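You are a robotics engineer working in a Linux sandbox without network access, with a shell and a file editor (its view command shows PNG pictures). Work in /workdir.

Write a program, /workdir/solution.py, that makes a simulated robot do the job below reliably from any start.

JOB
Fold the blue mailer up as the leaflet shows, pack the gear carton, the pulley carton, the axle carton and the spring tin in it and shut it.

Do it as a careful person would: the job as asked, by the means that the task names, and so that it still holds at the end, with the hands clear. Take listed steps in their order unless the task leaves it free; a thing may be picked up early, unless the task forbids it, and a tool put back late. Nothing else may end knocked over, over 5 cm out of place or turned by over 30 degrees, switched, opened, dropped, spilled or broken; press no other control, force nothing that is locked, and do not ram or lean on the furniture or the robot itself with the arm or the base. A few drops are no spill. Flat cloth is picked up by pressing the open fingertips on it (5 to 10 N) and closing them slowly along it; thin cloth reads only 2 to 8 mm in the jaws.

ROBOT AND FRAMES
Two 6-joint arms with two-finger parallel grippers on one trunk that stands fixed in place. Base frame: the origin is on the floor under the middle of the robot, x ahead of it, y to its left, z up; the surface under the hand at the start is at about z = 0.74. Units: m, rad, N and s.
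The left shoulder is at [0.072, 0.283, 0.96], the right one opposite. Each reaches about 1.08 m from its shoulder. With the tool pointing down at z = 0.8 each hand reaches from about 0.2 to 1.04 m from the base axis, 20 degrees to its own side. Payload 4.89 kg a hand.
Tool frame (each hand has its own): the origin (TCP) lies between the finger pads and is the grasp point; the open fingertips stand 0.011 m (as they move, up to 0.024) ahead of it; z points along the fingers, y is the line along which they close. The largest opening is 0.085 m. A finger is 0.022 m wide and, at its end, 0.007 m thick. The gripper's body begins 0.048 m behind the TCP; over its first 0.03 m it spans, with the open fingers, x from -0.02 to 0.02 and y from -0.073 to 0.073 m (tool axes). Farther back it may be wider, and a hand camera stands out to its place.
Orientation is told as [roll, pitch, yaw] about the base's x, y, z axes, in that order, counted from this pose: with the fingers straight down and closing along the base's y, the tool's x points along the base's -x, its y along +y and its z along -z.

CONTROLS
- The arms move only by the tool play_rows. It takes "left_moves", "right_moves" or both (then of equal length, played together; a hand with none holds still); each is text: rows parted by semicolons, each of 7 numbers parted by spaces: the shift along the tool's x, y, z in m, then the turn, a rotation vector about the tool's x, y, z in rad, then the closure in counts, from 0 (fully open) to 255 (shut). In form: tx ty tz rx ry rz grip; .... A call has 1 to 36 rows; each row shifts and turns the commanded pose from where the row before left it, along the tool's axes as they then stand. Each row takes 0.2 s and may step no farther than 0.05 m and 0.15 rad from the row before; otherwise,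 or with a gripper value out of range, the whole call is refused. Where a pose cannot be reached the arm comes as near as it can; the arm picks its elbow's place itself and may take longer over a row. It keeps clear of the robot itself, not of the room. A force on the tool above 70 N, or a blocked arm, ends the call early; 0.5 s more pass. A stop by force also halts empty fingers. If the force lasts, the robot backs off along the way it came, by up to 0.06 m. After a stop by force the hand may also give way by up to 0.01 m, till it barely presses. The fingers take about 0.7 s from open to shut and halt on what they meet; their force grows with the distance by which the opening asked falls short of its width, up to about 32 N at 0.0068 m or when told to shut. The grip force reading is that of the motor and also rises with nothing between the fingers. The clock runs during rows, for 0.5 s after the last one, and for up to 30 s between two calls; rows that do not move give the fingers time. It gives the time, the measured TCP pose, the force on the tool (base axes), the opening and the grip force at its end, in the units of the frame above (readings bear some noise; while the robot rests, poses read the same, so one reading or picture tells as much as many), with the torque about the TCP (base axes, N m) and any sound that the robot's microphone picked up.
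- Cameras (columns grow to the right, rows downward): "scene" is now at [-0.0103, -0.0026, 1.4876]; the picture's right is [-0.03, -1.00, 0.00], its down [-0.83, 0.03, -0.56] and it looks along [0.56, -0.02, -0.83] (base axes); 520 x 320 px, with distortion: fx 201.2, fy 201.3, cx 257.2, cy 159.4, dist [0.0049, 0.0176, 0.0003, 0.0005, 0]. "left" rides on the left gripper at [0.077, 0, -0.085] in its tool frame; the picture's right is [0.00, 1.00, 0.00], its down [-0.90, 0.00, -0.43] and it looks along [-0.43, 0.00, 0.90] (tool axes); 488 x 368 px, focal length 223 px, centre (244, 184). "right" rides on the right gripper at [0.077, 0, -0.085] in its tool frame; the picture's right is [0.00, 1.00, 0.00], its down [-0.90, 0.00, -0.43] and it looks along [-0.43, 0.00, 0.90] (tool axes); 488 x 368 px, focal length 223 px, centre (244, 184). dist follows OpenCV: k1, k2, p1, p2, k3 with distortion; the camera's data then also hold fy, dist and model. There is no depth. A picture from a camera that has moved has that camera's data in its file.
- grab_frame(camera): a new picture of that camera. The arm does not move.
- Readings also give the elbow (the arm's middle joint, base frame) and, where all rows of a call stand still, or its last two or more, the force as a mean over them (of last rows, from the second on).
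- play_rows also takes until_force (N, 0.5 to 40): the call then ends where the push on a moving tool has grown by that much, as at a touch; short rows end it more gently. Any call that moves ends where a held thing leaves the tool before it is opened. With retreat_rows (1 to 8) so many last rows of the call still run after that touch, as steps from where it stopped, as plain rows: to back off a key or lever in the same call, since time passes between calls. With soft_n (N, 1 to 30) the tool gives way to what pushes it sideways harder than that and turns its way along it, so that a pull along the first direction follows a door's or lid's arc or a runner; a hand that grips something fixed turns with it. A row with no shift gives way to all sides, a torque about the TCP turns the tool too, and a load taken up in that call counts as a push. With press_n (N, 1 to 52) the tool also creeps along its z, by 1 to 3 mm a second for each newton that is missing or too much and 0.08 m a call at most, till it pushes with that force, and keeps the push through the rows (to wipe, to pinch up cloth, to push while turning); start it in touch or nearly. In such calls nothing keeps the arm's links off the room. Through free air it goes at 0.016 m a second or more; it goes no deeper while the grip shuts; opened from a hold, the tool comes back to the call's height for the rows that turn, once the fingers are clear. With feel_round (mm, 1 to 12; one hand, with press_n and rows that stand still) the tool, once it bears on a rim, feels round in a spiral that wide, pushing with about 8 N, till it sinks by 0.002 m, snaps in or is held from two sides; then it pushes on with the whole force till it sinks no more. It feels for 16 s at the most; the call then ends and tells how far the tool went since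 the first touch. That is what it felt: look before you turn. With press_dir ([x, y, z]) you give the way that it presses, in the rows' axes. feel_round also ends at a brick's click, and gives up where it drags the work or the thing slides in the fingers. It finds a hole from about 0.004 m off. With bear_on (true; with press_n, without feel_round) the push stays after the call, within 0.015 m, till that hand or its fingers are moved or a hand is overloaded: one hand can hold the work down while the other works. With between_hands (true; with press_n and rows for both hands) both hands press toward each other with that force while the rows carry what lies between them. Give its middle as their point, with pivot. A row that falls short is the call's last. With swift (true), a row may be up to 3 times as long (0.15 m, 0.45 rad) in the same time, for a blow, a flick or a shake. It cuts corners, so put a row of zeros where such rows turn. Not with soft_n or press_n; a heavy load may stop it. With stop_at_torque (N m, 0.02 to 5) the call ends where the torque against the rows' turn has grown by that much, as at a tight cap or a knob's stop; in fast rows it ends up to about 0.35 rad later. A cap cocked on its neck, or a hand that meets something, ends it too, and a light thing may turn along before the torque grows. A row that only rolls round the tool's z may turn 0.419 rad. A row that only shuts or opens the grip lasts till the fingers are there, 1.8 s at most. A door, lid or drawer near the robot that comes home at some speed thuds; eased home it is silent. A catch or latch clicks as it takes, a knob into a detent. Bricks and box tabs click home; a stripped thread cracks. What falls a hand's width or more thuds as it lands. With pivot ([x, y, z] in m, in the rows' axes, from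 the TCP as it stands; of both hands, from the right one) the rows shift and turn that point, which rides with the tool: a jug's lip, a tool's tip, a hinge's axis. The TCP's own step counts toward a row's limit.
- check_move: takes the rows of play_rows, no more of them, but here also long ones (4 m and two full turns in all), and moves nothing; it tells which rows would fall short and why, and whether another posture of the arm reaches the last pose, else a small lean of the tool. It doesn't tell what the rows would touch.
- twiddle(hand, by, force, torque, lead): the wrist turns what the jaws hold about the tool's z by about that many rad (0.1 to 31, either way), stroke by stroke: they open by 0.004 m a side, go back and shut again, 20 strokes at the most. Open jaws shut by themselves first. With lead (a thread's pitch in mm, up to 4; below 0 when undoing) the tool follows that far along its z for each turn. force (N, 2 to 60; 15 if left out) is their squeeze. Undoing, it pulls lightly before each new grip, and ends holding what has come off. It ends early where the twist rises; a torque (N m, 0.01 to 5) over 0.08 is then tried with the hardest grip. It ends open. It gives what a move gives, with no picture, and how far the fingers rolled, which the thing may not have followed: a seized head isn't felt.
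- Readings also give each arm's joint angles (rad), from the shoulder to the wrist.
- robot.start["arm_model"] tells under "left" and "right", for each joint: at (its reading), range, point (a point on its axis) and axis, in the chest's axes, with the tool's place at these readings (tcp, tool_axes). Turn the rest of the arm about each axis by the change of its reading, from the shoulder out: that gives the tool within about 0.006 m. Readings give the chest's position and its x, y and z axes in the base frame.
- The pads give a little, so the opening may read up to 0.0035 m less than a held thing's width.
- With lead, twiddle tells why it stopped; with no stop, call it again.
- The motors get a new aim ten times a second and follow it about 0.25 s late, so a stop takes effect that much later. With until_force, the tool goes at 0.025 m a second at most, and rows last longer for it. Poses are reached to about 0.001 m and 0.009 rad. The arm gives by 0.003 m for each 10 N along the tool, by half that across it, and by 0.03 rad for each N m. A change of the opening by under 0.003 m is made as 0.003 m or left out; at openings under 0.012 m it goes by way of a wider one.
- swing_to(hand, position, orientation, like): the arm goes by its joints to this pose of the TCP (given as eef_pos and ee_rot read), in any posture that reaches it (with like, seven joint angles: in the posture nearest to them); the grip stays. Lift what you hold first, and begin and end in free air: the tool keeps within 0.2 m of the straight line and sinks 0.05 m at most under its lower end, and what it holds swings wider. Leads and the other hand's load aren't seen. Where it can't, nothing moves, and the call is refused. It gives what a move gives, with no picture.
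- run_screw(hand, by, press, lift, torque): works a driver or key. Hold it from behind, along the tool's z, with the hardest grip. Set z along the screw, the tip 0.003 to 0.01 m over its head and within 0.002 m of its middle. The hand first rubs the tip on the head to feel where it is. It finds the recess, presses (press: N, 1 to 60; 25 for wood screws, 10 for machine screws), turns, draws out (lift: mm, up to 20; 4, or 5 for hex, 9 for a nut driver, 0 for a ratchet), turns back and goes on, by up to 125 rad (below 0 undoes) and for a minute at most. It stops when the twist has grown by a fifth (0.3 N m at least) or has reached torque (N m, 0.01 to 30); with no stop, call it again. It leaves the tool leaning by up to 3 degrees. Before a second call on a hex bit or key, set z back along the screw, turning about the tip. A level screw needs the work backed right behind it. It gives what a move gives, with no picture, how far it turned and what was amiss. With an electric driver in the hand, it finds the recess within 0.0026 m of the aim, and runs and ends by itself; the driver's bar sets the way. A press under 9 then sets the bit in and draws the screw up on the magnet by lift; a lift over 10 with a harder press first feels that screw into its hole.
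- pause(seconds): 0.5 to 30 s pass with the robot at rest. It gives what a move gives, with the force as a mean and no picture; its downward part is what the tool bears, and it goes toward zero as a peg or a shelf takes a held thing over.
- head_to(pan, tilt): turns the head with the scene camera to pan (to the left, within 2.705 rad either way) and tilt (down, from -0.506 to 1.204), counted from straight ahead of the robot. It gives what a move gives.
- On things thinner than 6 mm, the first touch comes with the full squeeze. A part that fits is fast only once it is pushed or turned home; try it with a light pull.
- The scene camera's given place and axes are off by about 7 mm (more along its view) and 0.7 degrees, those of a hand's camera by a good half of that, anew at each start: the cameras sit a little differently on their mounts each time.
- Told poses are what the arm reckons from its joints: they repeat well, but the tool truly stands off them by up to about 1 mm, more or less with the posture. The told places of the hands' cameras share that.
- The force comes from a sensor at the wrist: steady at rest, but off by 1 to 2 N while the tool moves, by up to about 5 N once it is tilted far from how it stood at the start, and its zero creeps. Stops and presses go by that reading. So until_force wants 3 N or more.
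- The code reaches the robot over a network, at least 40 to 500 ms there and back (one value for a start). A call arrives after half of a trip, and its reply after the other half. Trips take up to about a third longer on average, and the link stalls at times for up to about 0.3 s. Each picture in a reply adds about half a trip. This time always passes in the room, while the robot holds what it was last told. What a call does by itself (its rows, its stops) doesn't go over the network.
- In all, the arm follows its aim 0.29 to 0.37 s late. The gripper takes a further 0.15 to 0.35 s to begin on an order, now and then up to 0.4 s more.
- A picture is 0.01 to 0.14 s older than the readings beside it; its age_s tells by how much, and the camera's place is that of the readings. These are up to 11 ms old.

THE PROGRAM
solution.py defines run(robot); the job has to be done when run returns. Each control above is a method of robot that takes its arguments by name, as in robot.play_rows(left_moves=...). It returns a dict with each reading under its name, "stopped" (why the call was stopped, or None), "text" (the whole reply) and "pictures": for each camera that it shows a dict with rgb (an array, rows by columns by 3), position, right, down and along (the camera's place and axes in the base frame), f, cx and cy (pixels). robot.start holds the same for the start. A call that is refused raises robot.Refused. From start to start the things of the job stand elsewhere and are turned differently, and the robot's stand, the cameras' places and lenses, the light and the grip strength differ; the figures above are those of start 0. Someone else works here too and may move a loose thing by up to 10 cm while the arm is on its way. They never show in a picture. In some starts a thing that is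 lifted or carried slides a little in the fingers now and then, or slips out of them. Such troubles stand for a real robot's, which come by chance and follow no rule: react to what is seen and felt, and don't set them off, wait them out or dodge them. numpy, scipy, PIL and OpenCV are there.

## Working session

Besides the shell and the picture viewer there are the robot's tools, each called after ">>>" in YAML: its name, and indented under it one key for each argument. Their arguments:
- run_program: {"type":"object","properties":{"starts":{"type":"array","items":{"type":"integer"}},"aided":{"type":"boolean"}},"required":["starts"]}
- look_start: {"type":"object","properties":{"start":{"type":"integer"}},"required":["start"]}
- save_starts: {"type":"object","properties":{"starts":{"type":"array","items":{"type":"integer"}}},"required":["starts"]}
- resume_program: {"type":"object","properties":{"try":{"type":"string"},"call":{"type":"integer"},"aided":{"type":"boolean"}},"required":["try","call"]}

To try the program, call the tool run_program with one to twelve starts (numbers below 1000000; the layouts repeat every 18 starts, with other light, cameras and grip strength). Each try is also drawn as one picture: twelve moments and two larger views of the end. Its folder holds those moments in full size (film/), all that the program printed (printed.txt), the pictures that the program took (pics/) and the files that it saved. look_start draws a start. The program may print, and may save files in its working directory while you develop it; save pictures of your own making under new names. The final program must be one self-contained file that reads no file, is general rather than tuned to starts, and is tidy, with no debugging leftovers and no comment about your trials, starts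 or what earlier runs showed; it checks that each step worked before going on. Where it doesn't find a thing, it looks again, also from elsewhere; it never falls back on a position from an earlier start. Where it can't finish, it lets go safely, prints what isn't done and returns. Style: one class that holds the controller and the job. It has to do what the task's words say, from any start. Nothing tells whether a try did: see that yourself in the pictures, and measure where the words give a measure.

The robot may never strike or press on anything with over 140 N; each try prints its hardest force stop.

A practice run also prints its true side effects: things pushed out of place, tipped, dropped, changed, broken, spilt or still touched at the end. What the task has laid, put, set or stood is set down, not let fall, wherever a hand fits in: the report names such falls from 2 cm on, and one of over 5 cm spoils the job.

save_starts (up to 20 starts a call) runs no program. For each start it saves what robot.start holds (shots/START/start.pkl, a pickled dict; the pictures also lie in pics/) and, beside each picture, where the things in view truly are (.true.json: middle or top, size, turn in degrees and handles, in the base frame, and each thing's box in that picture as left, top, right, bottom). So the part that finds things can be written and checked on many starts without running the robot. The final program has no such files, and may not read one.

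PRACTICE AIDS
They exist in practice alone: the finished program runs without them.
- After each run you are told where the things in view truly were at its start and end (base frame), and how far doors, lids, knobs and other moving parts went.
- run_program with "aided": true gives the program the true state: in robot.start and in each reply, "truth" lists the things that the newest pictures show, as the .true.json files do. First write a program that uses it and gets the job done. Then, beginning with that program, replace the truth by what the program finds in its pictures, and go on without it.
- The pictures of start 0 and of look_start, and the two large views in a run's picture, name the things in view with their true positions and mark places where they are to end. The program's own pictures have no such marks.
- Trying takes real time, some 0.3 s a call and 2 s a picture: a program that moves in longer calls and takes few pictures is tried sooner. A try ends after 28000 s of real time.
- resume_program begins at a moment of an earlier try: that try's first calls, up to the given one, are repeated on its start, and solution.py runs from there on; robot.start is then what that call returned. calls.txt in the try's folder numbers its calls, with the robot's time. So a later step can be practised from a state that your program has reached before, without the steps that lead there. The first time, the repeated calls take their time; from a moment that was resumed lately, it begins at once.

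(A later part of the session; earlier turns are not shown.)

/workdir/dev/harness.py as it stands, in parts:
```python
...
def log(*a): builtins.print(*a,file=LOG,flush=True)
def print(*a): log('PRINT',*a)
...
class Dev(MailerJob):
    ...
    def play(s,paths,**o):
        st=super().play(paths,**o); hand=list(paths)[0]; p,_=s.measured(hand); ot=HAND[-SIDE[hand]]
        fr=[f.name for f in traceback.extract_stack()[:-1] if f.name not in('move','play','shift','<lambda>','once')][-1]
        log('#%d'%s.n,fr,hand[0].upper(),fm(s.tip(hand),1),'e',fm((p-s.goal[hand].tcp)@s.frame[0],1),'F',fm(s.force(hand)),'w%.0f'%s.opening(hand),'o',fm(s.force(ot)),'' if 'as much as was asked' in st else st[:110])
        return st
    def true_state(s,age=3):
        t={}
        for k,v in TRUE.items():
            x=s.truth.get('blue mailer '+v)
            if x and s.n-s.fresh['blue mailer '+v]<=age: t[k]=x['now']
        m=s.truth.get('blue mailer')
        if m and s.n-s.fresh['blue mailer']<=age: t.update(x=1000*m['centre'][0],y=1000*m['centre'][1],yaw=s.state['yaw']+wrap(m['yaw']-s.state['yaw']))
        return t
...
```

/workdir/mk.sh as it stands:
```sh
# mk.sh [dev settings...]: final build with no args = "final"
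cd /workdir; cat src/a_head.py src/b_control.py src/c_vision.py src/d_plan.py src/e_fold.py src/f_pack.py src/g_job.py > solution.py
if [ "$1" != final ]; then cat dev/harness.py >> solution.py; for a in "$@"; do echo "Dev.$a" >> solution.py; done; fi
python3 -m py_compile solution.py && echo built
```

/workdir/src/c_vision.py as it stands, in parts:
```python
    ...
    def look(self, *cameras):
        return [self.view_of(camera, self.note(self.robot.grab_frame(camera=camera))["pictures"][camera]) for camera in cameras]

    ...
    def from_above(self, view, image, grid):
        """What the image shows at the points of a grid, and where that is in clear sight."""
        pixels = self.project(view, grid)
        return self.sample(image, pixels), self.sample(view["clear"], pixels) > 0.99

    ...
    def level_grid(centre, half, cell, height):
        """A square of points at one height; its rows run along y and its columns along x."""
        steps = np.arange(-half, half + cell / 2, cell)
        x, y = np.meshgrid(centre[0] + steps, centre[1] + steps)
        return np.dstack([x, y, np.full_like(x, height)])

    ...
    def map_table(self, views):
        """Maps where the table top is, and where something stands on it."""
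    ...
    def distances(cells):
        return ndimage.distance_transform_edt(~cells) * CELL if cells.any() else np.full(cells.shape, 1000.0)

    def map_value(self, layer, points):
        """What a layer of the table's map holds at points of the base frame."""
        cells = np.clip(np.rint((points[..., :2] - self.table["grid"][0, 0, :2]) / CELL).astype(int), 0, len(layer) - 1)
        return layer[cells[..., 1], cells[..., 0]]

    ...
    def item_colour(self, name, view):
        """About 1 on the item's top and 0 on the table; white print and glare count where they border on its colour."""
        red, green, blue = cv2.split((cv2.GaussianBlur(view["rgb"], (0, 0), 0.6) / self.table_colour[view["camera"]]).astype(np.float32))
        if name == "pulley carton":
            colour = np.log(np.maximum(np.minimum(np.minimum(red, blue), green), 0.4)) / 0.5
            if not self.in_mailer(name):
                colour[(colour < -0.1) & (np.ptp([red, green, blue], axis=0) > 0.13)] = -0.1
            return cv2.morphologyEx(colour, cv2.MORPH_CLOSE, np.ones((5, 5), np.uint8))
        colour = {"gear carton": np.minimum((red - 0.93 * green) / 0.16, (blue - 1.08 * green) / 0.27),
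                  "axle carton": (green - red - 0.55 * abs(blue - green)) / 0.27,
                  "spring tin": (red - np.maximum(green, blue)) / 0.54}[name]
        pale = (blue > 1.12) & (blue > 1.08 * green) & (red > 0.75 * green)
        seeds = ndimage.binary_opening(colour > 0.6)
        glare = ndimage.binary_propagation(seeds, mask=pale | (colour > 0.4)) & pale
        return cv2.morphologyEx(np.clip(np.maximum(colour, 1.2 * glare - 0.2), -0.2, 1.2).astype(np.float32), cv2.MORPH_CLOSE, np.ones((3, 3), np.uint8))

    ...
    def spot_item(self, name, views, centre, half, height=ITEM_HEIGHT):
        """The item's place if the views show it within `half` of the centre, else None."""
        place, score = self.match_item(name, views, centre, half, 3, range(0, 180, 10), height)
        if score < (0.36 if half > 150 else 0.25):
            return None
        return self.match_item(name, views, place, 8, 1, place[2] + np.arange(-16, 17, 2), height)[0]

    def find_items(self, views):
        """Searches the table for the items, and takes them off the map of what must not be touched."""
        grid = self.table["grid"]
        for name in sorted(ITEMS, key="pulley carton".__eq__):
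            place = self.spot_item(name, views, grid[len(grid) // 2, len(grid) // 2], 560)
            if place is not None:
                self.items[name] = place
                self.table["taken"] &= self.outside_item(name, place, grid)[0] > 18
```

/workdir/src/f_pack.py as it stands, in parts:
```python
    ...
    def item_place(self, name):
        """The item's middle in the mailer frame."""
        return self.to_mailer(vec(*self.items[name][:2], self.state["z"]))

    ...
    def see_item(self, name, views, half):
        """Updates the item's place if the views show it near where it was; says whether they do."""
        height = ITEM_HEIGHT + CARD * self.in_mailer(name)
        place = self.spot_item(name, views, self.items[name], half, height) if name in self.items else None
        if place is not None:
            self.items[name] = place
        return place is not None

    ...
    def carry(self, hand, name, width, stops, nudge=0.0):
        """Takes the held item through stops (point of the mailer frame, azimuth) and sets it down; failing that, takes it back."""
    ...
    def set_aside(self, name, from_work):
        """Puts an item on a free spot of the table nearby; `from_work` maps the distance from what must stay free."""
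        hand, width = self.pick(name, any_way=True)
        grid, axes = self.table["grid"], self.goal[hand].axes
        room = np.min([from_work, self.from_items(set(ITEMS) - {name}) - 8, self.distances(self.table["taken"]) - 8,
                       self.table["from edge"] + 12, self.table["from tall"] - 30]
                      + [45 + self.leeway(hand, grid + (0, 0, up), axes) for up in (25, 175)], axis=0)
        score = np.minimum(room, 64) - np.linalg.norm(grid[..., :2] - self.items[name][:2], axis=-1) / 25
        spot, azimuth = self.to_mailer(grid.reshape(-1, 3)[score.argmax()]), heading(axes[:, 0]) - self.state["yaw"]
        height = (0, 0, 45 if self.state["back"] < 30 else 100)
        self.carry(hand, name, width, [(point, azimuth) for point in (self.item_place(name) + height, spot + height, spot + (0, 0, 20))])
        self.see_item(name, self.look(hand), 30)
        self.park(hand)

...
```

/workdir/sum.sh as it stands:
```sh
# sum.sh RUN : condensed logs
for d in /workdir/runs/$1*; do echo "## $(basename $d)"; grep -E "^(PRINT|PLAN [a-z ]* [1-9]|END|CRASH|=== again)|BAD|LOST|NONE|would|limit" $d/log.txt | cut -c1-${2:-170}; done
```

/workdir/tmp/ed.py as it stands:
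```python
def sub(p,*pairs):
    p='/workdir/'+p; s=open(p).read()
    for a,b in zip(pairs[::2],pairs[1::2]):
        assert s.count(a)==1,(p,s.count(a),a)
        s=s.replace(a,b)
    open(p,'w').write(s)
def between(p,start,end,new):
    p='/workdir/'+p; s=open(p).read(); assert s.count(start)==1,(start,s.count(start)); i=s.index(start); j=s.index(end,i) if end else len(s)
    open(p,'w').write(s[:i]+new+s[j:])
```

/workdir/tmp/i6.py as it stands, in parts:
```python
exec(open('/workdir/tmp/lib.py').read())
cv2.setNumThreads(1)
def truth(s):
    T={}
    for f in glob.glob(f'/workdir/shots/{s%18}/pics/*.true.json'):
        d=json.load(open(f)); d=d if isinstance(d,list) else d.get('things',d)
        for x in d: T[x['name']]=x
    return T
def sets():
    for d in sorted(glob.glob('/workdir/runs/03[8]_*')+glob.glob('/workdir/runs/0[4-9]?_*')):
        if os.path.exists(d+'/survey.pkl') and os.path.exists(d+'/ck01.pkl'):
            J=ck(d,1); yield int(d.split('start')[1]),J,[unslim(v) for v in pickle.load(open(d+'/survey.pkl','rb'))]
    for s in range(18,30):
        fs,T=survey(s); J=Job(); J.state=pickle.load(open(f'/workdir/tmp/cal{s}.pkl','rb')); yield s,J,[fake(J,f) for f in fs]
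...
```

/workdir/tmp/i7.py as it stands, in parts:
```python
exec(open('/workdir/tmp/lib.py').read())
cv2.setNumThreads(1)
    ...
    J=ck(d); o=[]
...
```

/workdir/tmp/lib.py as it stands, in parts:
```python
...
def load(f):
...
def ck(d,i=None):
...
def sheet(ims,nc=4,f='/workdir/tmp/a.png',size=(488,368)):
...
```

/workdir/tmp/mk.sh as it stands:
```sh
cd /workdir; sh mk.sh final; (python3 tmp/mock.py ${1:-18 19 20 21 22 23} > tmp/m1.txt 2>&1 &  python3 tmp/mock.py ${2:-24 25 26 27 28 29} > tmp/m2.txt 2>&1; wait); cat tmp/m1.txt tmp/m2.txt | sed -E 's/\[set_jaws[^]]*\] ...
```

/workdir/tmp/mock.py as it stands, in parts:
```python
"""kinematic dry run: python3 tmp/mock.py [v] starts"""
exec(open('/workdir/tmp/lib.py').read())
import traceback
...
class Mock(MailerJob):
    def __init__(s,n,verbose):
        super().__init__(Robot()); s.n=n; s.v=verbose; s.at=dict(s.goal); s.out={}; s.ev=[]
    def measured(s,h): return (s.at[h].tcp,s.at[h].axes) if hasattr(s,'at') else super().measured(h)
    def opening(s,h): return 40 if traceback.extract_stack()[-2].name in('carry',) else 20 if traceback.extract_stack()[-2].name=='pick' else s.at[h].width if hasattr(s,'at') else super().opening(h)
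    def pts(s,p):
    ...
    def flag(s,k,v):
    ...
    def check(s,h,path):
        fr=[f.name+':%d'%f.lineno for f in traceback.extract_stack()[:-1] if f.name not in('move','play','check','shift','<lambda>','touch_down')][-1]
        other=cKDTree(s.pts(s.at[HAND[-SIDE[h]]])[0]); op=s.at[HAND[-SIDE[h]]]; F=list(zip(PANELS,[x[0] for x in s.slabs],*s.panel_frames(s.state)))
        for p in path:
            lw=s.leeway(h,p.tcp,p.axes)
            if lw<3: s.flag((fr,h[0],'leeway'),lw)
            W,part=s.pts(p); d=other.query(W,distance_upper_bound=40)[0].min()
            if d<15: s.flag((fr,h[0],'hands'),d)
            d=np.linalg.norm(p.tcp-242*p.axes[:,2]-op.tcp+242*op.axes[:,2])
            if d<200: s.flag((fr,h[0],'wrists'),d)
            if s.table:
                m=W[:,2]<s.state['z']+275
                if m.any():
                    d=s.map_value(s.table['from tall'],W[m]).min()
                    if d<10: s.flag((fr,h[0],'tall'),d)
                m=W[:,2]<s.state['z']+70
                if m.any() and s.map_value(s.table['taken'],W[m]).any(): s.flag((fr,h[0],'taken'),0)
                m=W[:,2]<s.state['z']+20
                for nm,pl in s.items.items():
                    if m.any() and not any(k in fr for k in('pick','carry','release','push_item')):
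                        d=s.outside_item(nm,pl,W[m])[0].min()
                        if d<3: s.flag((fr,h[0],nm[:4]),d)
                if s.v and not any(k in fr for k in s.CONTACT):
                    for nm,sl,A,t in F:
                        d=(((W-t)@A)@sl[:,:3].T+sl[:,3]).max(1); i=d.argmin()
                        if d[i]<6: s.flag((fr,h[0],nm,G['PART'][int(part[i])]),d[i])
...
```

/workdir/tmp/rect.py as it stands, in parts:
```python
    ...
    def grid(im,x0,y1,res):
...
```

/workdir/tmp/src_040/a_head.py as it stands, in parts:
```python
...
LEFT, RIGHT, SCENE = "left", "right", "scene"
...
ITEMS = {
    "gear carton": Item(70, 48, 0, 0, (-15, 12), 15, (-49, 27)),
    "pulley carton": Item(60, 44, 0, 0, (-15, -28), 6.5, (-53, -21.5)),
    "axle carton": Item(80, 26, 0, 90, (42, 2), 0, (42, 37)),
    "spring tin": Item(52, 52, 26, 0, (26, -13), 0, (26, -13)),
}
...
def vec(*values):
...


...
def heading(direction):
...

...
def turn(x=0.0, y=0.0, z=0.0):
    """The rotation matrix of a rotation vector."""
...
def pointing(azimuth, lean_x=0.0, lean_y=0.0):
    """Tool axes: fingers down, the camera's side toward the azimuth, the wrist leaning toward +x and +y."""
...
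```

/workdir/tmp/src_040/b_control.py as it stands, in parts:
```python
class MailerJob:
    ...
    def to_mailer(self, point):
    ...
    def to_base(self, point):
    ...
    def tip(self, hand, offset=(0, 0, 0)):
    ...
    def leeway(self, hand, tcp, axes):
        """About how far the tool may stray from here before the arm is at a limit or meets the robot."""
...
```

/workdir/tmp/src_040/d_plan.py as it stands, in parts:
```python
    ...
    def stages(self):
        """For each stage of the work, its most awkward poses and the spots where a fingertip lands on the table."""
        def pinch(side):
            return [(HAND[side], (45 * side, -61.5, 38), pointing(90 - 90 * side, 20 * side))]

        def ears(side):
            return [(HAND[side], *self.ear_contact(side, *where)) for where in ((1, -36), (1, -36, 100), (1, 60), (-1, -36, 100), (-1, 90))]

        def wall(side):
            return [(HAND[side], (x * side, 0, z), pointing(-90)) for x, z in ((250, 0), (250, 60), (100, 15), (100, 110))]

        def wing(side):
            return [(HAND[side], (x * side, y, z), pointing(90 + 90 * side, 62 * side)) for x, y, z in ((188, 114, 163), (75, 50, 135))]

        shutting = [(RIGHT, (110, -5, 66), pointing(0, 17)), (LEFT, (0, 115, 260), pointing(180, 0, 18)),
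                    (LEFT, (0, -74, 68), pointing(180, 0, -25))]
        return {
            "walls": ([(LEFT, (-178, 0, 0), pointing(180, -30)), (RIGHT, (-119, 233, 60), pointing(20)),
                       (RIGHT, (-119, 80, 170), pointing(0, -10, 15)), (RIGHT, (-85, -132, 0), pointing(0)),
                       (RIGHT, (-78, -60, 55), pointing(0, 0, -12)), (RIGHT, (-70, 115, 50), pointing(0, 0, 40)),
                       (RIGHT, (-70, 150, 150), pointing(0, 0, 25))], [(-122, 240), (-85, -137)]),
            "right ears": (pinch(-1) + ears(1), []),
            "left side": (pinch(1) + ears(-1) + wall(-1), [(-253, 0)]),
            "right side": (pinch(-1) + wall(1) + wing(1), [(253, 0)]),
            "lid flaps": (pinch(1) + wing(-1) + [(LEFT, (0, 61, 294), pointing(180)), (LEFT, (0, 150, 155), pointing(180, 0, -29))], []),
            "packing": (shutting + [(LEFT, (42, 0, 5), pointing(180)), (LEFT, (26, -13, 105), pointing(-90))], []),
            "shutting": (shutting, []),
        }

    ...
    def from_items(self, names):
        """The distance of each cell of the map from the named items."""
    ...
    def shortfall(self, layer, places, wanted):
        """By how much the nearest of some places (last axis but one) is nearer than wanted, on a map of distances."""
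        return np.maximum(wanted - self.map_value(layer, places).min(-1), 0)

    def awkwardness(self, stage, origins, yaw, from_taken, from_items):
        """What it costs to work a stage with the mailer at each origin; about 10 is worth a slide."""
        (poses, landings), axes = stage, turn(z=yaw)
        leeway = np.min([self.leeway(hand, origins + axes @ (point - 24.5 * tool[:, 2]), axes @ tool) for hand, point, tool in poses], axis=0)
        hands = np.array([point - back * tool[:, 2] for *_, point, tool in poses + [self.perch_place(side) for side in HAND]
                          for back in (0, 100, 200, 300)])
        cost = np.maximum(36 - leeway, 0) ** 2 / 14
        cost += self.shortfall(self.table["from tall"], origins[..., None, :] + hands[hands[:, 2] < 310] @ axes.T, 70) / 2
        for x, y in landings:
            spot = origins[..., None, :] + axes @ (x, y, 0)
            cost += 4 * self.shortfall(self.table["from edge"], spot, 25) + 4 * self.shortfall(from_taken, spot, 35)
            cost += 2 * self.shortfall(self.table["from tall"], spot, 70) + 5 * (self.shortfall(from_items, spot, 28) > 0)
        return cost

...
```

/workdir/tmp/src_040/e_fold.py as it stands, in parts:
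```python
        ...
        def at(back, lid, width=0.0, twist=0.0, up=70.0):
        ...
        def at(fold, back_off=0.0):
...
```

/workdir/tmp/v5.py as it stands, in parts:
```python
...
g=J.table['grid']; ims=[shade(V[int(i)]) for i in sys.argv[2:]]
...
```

View /workdir/tmp/a.png

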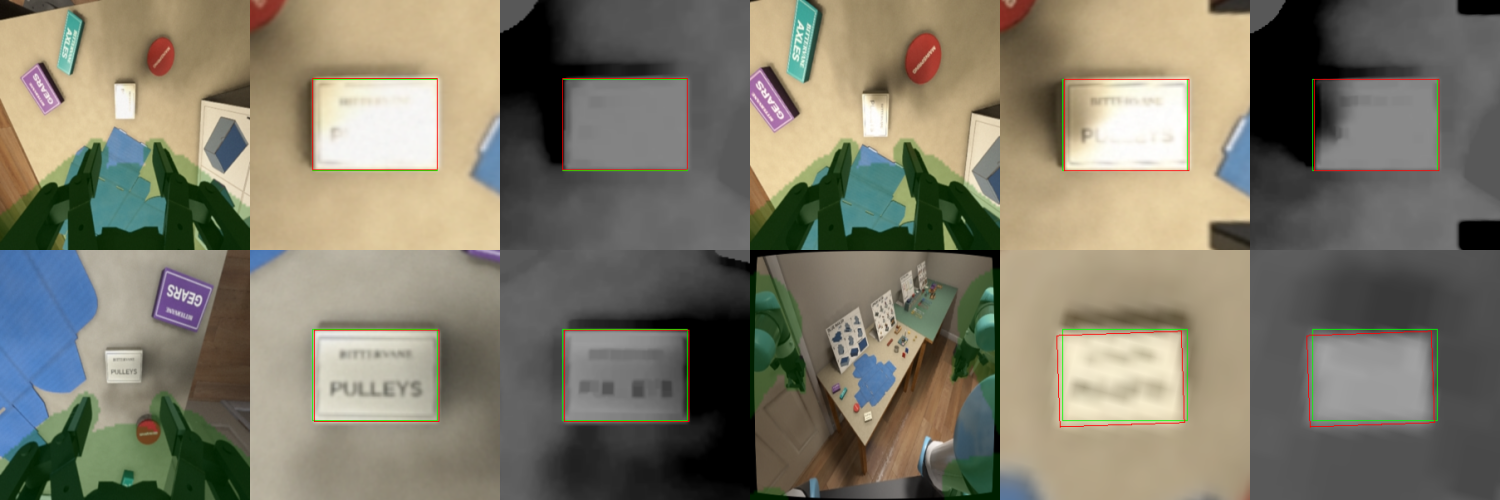

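```bash
cd /workdir && python3 - <<'E'
exec(open('tmp/ed.py').read())
sub('src/c_vision.py','np.log(np.maximum(np.minimum(np.minimum(red, blue), green), 0.4)) / 0.5','np.log(np.maximum(np.minimum(1.25 * np.minimum(red, green), blue), 0.4)) / 0.5')
E
(python3 tmp/i6.py p > tmp/o1.txt &  python3 tmp/i7.py 040 p 6;python3 tmp/i7.py 038 p 7; wait; cat tmp/o1.txt | cut -c1-30 | paste - - -)
```

```text
040_start54 0071_p 0.63 [1. 0. 0.] | 0073_p 0.54 [ 1. -1.  0.] | 0086_p 0.62 [ 1. -2.  0.] | 0368_p 0.61 [ 1. -1.  0.] | 0504_p 0.67 [1. 0. 0.] | 0506_p 0.61 [1. 0. 0.]
040_start67 0063_p 0.47 [0. 1. 0.] | 0065_p 0.43 [0. 1. 0.] | 0078_p 0.47 [1. 2. 0.] | 0449_p 0.59 [0. 1. 0.] | 0513_p 0.50 [1. 1. 0.] | 0515_p 0.45 [0. 2. 0.]
038_start36 0071_p 0.86 [-1. -1.  0.] | 0073_p 0.61 [-0. -2.  0.] | 0086_p 0.63 [-0. -2.  0.] | 0090_p 0.89 [-0. -2.  0.] | 0092_p 0.66 [-0. -2.  0.] | 0105_p 0.78 [-0. -3.  0.]
038_start38 0052_p 0.68 [ 1. -1.  0.]
038_start40 0082_p 0.13 [-385. -199.  -49.] | 0088_p 0.15 [-406. -204.   -7.] | 0090_p 0.07 [-354. -136.  -71.] | 0092_p 0.23 [-402.   28.   -7.] | 0094_p 0.11 [-247.  -93.  -51.] | 0111_p 0.15 [-386. -194.  -69.] | 0117_p 0.17 [-407. -204.   -7.]
038_start41 0074_p 0.48 [ 2. -2.  0.] | 0099_p 0.89 [ 0. -2.  0.] | 0101_p 0.76 [ 0. -2.  0.] | 0114_p 0.77 [ 0. -2.  0.]
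038_start47 0071_p 1.00 [ 1. -0.  1.] | 0073_p 0.84 [ 1. -0.  1.] | 0086_p 0.98 [ 1. -0.  0.]
038_start48 0052_p 0.77 [ 0.  0. -1.] | 0054_p 0.74 [0. 0. 1.] | 0067_p 0.78 [0. 0. 0.]
36  | 0.77/0.31 [-1. -1.  0.]	37  | 0.85/0.23 [ 2.  2. -1.]	38  | 0.68/0.28 [ 1. -1.  0.]
39  | 0.65/0.24 [-1.  2.  1.]	40  | 0.68/0.26 [ 2. -1.  1.]	41  | 0.75/0.34 [ 0. -1.  0.]
44  | 0.80/0.18 [ 1.  0. -1.]	47  | 0.72/0.33 [0. 1. 1.]	48  | 0.61/0.26 [ 0.  1. -1.]
49  | 0.64/0.19 [ 1. -0.  0.]	50  | 0.77/0.19 [ 0. -1.  1.]	51  | 0.73/0.20 [-1.  0.  0.]
54  | 0.70/0.25 [0. 0. 0.]	67  | 0.62/0.12 [-1. -0.  0.]	18  | 0.72/0.33 [1. 0. 0.]
19  | 0.72/0.38 [-0. -1. -1.]	20  | 0.72/0.20 [1. 0. 0.]	21  | 0.61/0.20 [ 0. -2.  1.]
22  | 0.69/0.16 [1. 2. 1.]	23  | 0.67/0.23 [ 0. -0.  0.]	24  | 0.76/0.28 [ 1. -0.  1.]
25  | 0.68/0.22 [-0. -1.  1.]	26  | 0.71/0.18 [-0. -1. -1.]	27  | 0.74/0.24 [-2. -0.  1.]
28  | 0.71/0.25 [-1. -1.  0.]	29  | 0.61/0.23 [-1.  1. -1.]	
```

```bash
cd /workdir && python3 - <<'E'
exec(open('tmp/ed.py').read())
sub('src/c_vision.py','(0.36 if half > 150 else 0.25)','(0.38 if half > 150 else 0.28)')
sub('tmp/mock.py','''return 40 if traceback.extract_stack()[-2].name in('carry',) else 20 if traceback.extract_stack()[-2].name=='pick' else''','''return 40 if traceback.extract_stack()[-2].name in('carry',) else s.at[h].width+10 if traceback.extract_stack()[-2].name=='pick' else''')
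exec(open('tmp/lib.py').read())
for s in (48,49,50,51):
    J=ck(f'runs/038_start{s}',1); pickle.dump((J.state,J.table,J.items,J.table_colour),open(f'tmp/map{s-18}.pkl','wb'))
E
time sh tmp/mk.sh "18 19 20 21 22 23 30 31" "24 25 26 27 28 29 32 33"
```

```text
built
start 18
   lifting the back wall aside-g41 aside-p94 aside-a79 aside-p140 slide7(521,-43,-90) at(-240,-40),(130,-100)    
   rolling the right wall slide3(531,-33,-75)
start 19
   finding the blank [survey:614 l leeway -8]
   lifting the back wall aside-s41 slide8(379,-452,-137) at(-200,130),(80,150)  
   folding the right back ear slide7(409,-462,-102) [fold_ear:1106 r taken 0]
   folding the left wing aside-a114 aside-s115 slide8(409,-382,-102) slide8(429,-302,-102) slide8(509,-222,-62)  
   packing the gear carton slide3(509,-192,-62) 
   packing the axle carton aside-a87 
start 20
   lifting the back wall aside-g51 aside-a164 slide8(473,-159,-67) at(-190,10),(170,160) slide1(483,-149,-62) at(-200,-0),(180,40)   
start 21
   lifting the back wall aside-g39 slide8(609,-158,-17) at(50,120),(-150,-100) slide8(569,-158,-57) at(90,140),(100,-140)   
start 22
   lifting the back wall slide8(353,-214,-103) at(-130,80),(150,110) slide3(323,-244,-118) at(-140,30),(100,170)  
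   straightening the lid [straighten_lid:1068 r leeway -24] [straighten_lid:1069 r leeway -22] [straighten_lid:1070 r leeway 2] [straighten_lid:1071 r leeway -1]
   folding the right back ear slide8(403,-174,-103) slide3(433,-144,-88)
start 23
   lifting the back wall aside-g166 aside-p53 aside-s82 slide8(633,-101,-92) at(-200,60),(90,-190) slide6(583,-41,-122) at(-220,50),(100,-160)    
   folding the left back ear aside-p30 aside-s287 slide8(573,-51,-82)  
   rolling the right wall slide3(583,-51,-67)
start 30
   lifting the back wall aside-a118 aside-p36 slide7(564,-148,-60) at(-270,60),(110,-10)   
start 31
   lifting the back wall aside-a65 aside-p45 aside-p45 slide8(517,-183,15) at(140,150),(-140,130) slide8(517,-183,-24) at(140,150),(-60,-70) slide7(487,-143,-59) at(80,190),(100,-90)    
   folding the right back ear slide5(477,-143,-84)
start 24
   lifting the back wall aside-g51 aside-a83 slide8(518,-72,-62) at(10,150),(90,-120) slide2(498,-52,-72) at(-220,30),(150,-50)   
   rolling the right wall slide1(508,-52,-67)
start 25
   lifting the back wall slide5(430,-147,-86) at(-240,-10),(130,0) 
start 26
   lifting the back wall slide6(330,-97,-117) at(-210,-60),(-0,130) 
   straightening the lid [straighten_lid:1068 r leeway -15]
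   folding the right back ear aside-a72 slide8(410,-87,-117) slide3(440,-57,-102) 
start 27
   lifting the back wall aside-a54 aside-s63 slide8(530,-55,-89) at(-270,70),(70,-100)   
   rolling the right wall slide3(540,-45,-74)
start 28
   lifting the back wall slide5(536,-147,-67) at(-200,0),(170,-110) 
start 29
   lifting the back wall aside-g31 aside-p84 aside-a125 aside-g42 aside-p233 aside-a206 slide8(551,-2,-74) at(-260,120),(40,-110) slide7(481,67,-104) at(-250,40),(70,-150)    [lift_back:997 r leeway -1] 
   rolling the right wall slide4(521,97,-84)
start 32
   lifting the back wall slide8(319,-221,-116) at(-70,80),(200,130) [drag_flat:914 l wrists 147] 
   straightening the lid [straighten_lid:1068 r leeway -26] [straighten_lid:1069 r leeway -24] [straighten_lid:1070 r leeway 1] [straighten_lid:1071 r leeway -2]
   folding the right back ear aside-s140 slide8(399,-191,-106) slide4(439,-151,-86) 
start 33
   lifting the back wall slide7(328,-181,-118) at(-170,-80),(20,130) 
   straightening the lid [straighten_lid:1068 r leeway -23] [straighten_lid:1069 r leeway -22] [straighten_lid:1071 r leeway 0]
   folding the right back ear slide8(408,-191,-103) slide3(438,-161,-88)
   folding the left back ear aside-a104 [pick:1325 l taken 0] [pick:1326 l taken 0]   [carry:1338 l taken 0]
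   folding the right wing [fold_wing:1187 r tall 5]
real	2m49.888s
user	4m48.356s
sys	0m1.184s
```

```bash
cd /workdir && python3 - <<'E'
exec(open('tmp/ed.py').read())
sub('src/d_plan.py','''(RIGHT, (-70, 150, 150), pointing(0, 0, 25))],''','''(RIGHT, (-70, 150, 150), pointing(0, 0, 25)), (RIGHT, (125, 70, 135), pointing(0, 10, 10))],
                     ''',
'''        cost += self.shortfall(self.table["from tall"], origins[..., None, :] + hands[hands[:, 2] < 310] @ axes.T, 70) / 2''',
'''        cost += self.shortfall(self.table["from tall"], origins[..., None, :] + hands @ axes.T, 75 - hands[:, 2] / 4) / 2''',
'''np.maximum(wanted - self.map_value(layer, places).min(-1), 0)''','''np.maximum((wanted - self.map_value(layer, places)).max(-1), 0)''')
sub('tmp/mock.py','''                m=W[:,2]<s.state['z']+275
                if m.any():
                    d=s.map_value(s.table['from tall'],W[m]).min()
                    if d<10: s.flag((fr,h[0],'tall'),d)''','''                L=(W-s.leaf[0])@s.leaf[1]; d=np.max([abs(L[:,0])-210,abs(L[:,1])-96.5,L[:,2]-265,(-96.5+.505*L[:,2]-L[:,1])*.893],axis=0).min()
                if d<25: s.flag((fr,h[0],'leaflet'),d)''','''s.out={}; s.ev=[]
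    def measured''','''s.out={}; s.ev=[]
        t=truth(n)['leaflet']; s.leaf=vec(1000*t['centre'][0],1000*t['centre'][1],740),turn(z=t['yaw'])
    def measured''',"exec(open('/workdir/tmp/lib.py').read())","exec(open('/workdir/tmp/i6.py').read().split('def sets')[0])")
E
sh tmp/mk.sh "18 19 20 21 22 23 30 31" "24 25 26 27 28 29 32 33"
```

```text
built
  File "/workdir/tmp/mock.py", line 87, in <module>
    J=Mock(int(n),v); print('start',n); J.run(); print('   time %.0f calls %d'%(J.robot.t,J.robot.calls))
  File "/workdir/tmp/mock.py", line 23, in __init__
    t=truth(n)['leaflet']; s.leaf=vec(1000*t['centre'][0],1000*t['centre'][1],740),turn(z=t['yaw'])
KeyError: 'leaflet'
start 24
   lifting the back wall aside-a46 aside-s78 slide8(558,-82,-77) at(-180,110),(100,-140) slide3(528,-52,-92) at(-220,30),(140,-80)   
   rolling the right wall slide3(548,-42,-77)
start 25
   packing the gear carton slide4(440,-157,-91) 
start 26
   lifting the back wall aside-a59 aside-s369 slide7(370,-67,-102) at(-250,-90),(-110,150)    
   folding the right back ear slide7(440,-57,-102)
start 27
   lifting the back wall aside-a54 aside-s63 slide8(530,-55,-89) at(-270,70),(70,-100)   
   rolling the right wall slide3(540,-45,-74)
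  File "/workdir/tmp/mock.py", line 87, in <module>
    J=Mock(int(n),v); print('start',n); J.run(); print('   time %.0f calls %d'%(J.robot.t,J.robot.calls))
  File "/workdir/tmp/mock.py", line 23, in __init__
    t=truth(n)['leaflet']; s.leaf=vec(1000*t['centre'][0],1000*t['centre'][1],740),turn(z=t['yaw'])
KeyError: 'leaflet'
```

```bash
cd /workdir && python3 - <<'E'
exec(open('/workdir/tmp/i6.py').read().split('def sets')[0])
L={}
for s in range(18):
    t=truth(s).get('leaflet')
    if not t and s<12: t=pickle.load(open(f'runs/034_start{s+18}/truth.pkl','rb')).get('leaflet')
    print(s,t and (t['centre'],t['yaw'],t.get('size')))
    L[s]=t
pickle.dump(L,open('tmp/leaf.pkl','wb'))
E
```

```text
0 ([0.847, 0.252, 0.873], -39.0, [0.42, 0.193, 0.265])
1 ([0.793, -0.401, 0.873], -88.0, [0.42, 0.193, 0.265])
2 ([0.899, -0.155, 0.873], -90.0, [0.42, 0.193, 0.265])
3 ([0.899, 0.163, 0.873], -45.0, [0.42, 0.193, 0.265])
4 ([0.799, -0.14, 0.873], -91.0, [0.42, 0.193, 0.265])
5 ([1.015, 0.18, 0.873], -46.0, [0.42, 0.193, 0.265])
6 ([0.891, 0.233, 0.873], -45.0, [0.42, 0.193, 0.265])
7 ([0.849, -0.205, 0.873], -90.0, [0.42, 0.193, 0.265])
8 ([0.792, -0.182, 0.873], -90.0, [0.42, 0.193, 0.265])
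9 ([0.922, 0.208, 0.873], -45.0, [0.42, 0.193, 0.265])
10 ([0.887, 0.172, 0.873], -45.0, [0.42, 0.193, 0.265])
11 ([0.932, 0.269, 0.873], -44.0, [0.42, 0.193, 0.265])
12 ([0.916, 0.135, 0.873], -45.0, [0.42, 0.193, 0.265])
13 ([0.886, -0.162, 0.873], -93.0, [0.42, 0.193, 0.265])
14 ([0.774, -0.093, 0.873], -87.0, [0.42, 0.193, 0.265])
15 ([0.796, -0.183, 0.873], -89.0, [0.42, 0.193, 0.265])
16 None
17 ([0.831, 0.212, 0.873], -41.0, [0.42, 0.193, 0.265])
```

```bash
cd /workdir && sed -i "s|t=truth(n)\['leaflet'\]|t=pickle.load(open('/workdir/tmp/leaf.pkl','rb'))[n%18]|" tmp/mock.py && sh tmp/mk.sh "18 19 20 21 22 23 30 31" "24 25 26 27 28 29 32 33"
```

```text
built
start 18
   lifting the back wall aside-g46 aside-p187 aside-a61 slide7(521,-43,-95) at(-240,-10),(130,-120)    [release:1359 l leaflet 25]  
   rolling the right wall slide4(531,-33,-75)
   packing the pulley carton [pick:1326 l leaflet 20] [pick:1327 l leaflet 12]   [carry:1339 l leaflet 19]
start 19
   finding the blank [survey:614 l leeway -8]
   lifting the back wall aside-s41 slide8(379,-452,-137) at(-200,130),(80,150)  
   folding the right back ear slide7(409,-462,-102) [fold_ear:1107 r taken 0]
   folding the left wing aside-a114 aside-s115 slide8(409,-382,-102) slide8(429,-302,-102) slide8(509,-222,-62)  
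   packing the gear carton slide3(509,-192,-62) 
   packing the axle carton aside-a87 
start 20
   lifting the back wall aside-g61 slide6(453,-129,-97) at(-230,100),(150,40)  
start 21
   lifting the back wall aside-g39 slide8(609,-158,-17) at(50,120),(-150,-100) slide8(569,-158,-57) at(90,140),(100,-140)   
start 22
   lifting the back wall aside-g54 aside-a52 aside-s35 aside-s469 slide8(363,-104,-83) at(-260,90),(90,-50) slide2(383,-84,-93) at(-210,70),(160,-10)    
   folding the right back ear slide6(443,-94,-88)
start 23
   lifting the back wall aside-g166 aside-p53 aside-s82 aside-p22 aside-a33 slide8(633,-91,-92) at(-200,70),(80,-190) slide6(573,-31,-122) at(-220,30),(100,-170)     
   rolling the right wall slide8(573,-31,-82) slide2(583,-21,-72)
start 30
   lifting the back wall aside-a118 aside-p36 slide7(564,-148,-60) at(-270,60),(110,-10)   
start 31
   lifting the back wall aside-a65 aside-p45 aside-p45 slide8(517,-183,15) at(140,150),(-140,130) slide8(517,-183,-24) at(140,150),(-60,-70) slide6(487,-153,-54) at(60,190),(110,-80)    
start 24
   lifting the back wall aside-a46 aside-s78 slide8(558,-82,-77) at(-180,110),(100,-140) slide3(528,-52,-92) at(-220,30),(140,-80)   
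   rolling the right wall slide3(548,-42,-77)
start 25
   packing the gear carton slide4(440,-157,-91) 
start 26
   lifting the back wall aside-a59 aside-s369 slide7(370,-67,-102) at(-250,-90),(-110,150)    
   folding the right back ear slide7(440,-57,-102)
start 27
   lifting the back wall aside-a54 aside-s63 slide8(530,-55,-89) at(-270,70),(70,-100)   
   rolling the right wall slide3(540,-45,-74)
start 28
   lifting the back wall slide2(566,-147,-57) at(-180,-10),(190,-50) 
start 29
   lifting the back wall aside-g31 aside-p84 aside-a125 slide8(571,-22,-79) at(-230,130),(60,-130) slide6(511,37,-109) at(-240,50),(90,-150)    [lift_back:998 r leeway 3] 
   folding the left back ear aside-s49 
   rolling the right wall slide5(551,67,-84)
start 32
   lifting the back wall slide7(349,-211,-106) at(-90,80),(170,180) [drag_flat:915 l wrists 157] 
   straightening the lid [straighten_lid:1069 r leeway 0] [straighten_lid:1070 r leeway 1]
   folding the right back ear aside-s140 slide8(429,-161,-91) slide1(439,-151,-86) 
start 33
   lifting the back wall aside-a104 aside-p41 slide8(368,-111,-93) at(-230,-150),(-160,120) [pick:1326 l taken 0] [pick:1327 l taken 0]   [carry:1339 l taken 0]  [drag_flat:915 r wrists 124] 
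   folding the right back ear slide7(438,-131,-83)
   folding the left back ear [fold_ear:1107 l taken 0]
```

```bash
cd /workdir && cat tmp/v5.py; cat > tmp/v6.py <<'E'
exec(open('/workdir/tmp/i6.py').read().split("if __name__")[0])
want=[int(a) for a in sys.argv[1:]]; ims=[]
for s,J,vs in sets():
    if s not in want: continue
    want.remove(s); J.items={}; J.map_table(vs); J.find_items(vs); g=J.table['grid']; G=J.level_grid(g[150,150],520,2,740); acc=np.zeros((*G.shape[:2],3)); tot=np.zeros(G.shape[:2])
    for v in vs:
        rgb,cl=J.from_above(v,v['rgb'],G); w=cl*((G-v['position'])[...,2]/((G-v['position'])**2).sum(-1))**6*1e16; acc+=rgb*w[...,None]; tot+=w
    im=np.uint8(acc/(tot[...,None]+1e-12))[...,::-1].copy()
    for m,c in ((J.map_value(J.table['taken'],G),(0,0,255)),(J.map_value(J.table['from tall'],G)==0,(255,0,255)),(J.map_value(J.table['from edge'],G)==0,(0,255,255))): im[m&~ndimage.binary_erosion(m)]=c
    ims.append(np.ascontiguousarray(im.transpose(1,0,2)[::-1,::-1]))
    if not want: break
sheet(ims,3,size=(521,521))
E
python3 tmp/v6.py 51 37 40
```

```text
exec(open('/workdir/tmp/lib.py').read())
d=sys.argv[1]; J=ck(d,1); V=[unslim(v) for v in pickle.load(open(d+'/survey.pkl','rb'))]
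g=J.table['grid']; ims=[shade(V[int(i)]) for i in sys.argv[2:]]
m=np.zeros((*g.shape[:2],3),np.uint8); m[J.table['from edge']>0]=(120,160,170); m[J.table['taken']]=(0,0,200); m[J.table['from tall']==0]=(0,0,100); m[J.silhouette(J.state,g)]=(200,100,40)
for n in J.items: m[J.from_items([n])<0]=(0,255,0)
m=m.transpose(1,0,2)[::-1,::-1][40:-40,40:-40]
sheet([cv2.copyMakeBorder(m,0,0,36,36,0)]+ims,2,size=(640,482))
```

View /workdir/tmp/a.png

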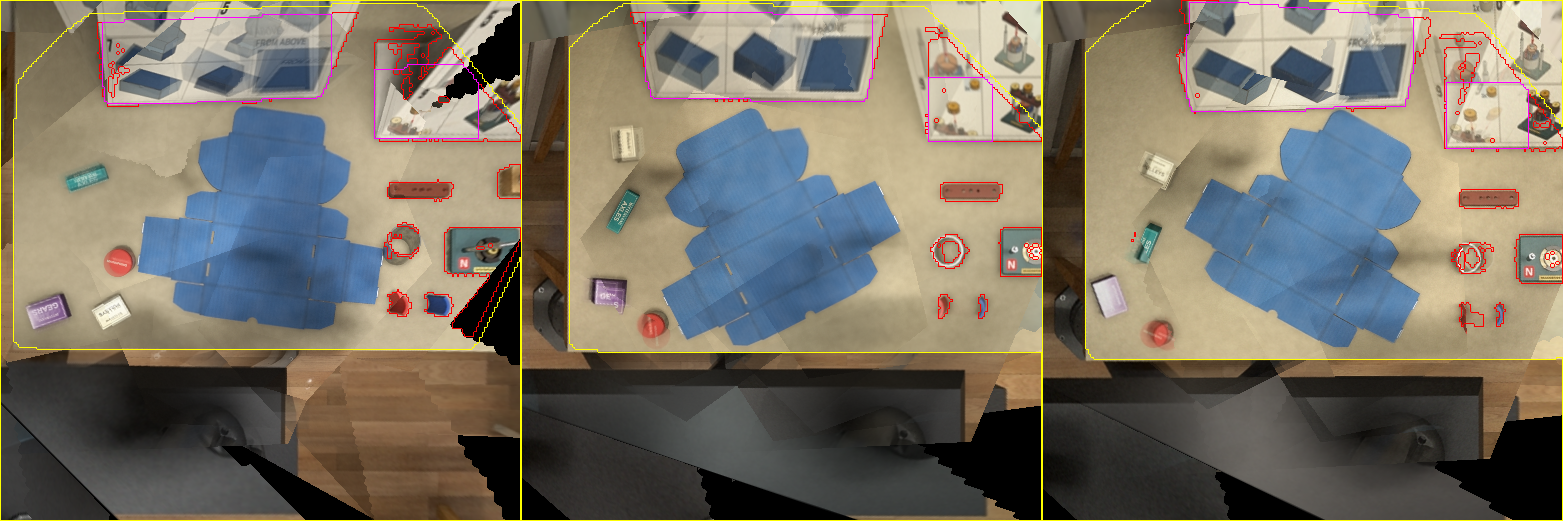

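```bash
cd /workdir && python3 - <<'E'
exec(open('tmp/ed.py').read())
sub('src/c_vision.py','[0] > 18','[0] > 27')
between('src/f_pack.py','        grid, axes = self.table["grid"], self.goal[hand].axes\n        room','        self.see_item(name, self.look(hand), 30)','''        grid, axes, flat = self.table["grid"], self.goal[hand].axes, self.state["back"] < 30
        ways, from_taken = np.linspace(self.to_base(self.item_place(name)), grid, 7)[1:], self.distances(self.table["taken"])
        from_lid = (abs(self.to_mailer(ways)[..., :2] - (0, 95)) - (150, 45)).max(-1).min(0)
        room = np.min([from_work, self.from_items(set(ITEMS) - {name}) - 8, from_taken - 8, self.table["from edge"] + 12,
                       self.map_value(self.table["from tall"], ways).min(0) - 45, from_lid + 999 * flat]
                      + [45 + self.leeway(hand, grid + (0, 0, up), axes) for up in (25, 175)], axis=0)
        score = np.minimum(room, 64) - np.linalg.norm(grid[..., :2] - self.items[name][:2], axis=-1) / 25
        way, azimuth = ways.reshape(6, -1, 3)[:, score.argmax()], heading(axes[:, 0]) - self.state["yaw"]
        spot, height = self.to_mailer(way[-1]), (0, 0, 45 if flat and self.map_value(from_taken, way).min() > 65 else 105)
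        self.carry(hand, name, width, [(point, azimuth) for point in (self.item_place(name) + height, spot + height, spot + (0, 0, 20))])
''')
sub('dev/harness.py','''        return st
''','''        if fr=='fold_wing' and s.truth and abs(s.tip(hand)[0])<140 and s.goal[hand].width>25:
            s.look(SCENE,hand); t=s.true_state(); log('WING',' '.join('%.0f'%t.get(k,-99) for k in(hand+' wing','lid','back')))
        return st
''')
E
sed -i 's/^for d in/for d in/' sum.sh; sh tmp/mk.sh "18 22" "26 33"; sh mk.sh OVERRIDE=False
```

```text
built
start 18
   lifting the back wall aside-g46 aside-p187 aside-a61 slide7(521,-43,-95) at(-240,-10),(130,-120)    [release:1359 l leaflet 25]  
   rolling the right wall slide4(531,-33,-75)
   packing the pulley carton [pick:1326 l leaflet 20] [pick:1327 l leaflet 12]   [carry:1339 l leaflet 19]
start 22
   lifting the back wall aside-g54 aside-a52 aside-s35 aside-s469 slide8(363,-104,-83) at(-260,90),(90,-50) slide2(383,-84,-93) at(-210,70),(160,-10)    
   folding the right back ear slide6(443,-94,-88)
start 26
   lifting the back wall aside-a59 aside-s369 slide7(370,-67,-102) at(-250,-90),(-110,150)    
   folding the right back ear slide7(440,-57,-102)
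start 33
   lifting the back wall aside-a104 aside-p41 slide8(368,-111,-93) at(-230,-150),(-160,120) [pick:1326 l taken 0] [pick:1327 l taken 0]   [carry:1339 l taken 0]  [drag_flat:915 r wrists 124] 
   folding the right back ear slide7(438,-131,-83)
   folding the left back ear [fold_ear:1107 l taken 0]
built
```

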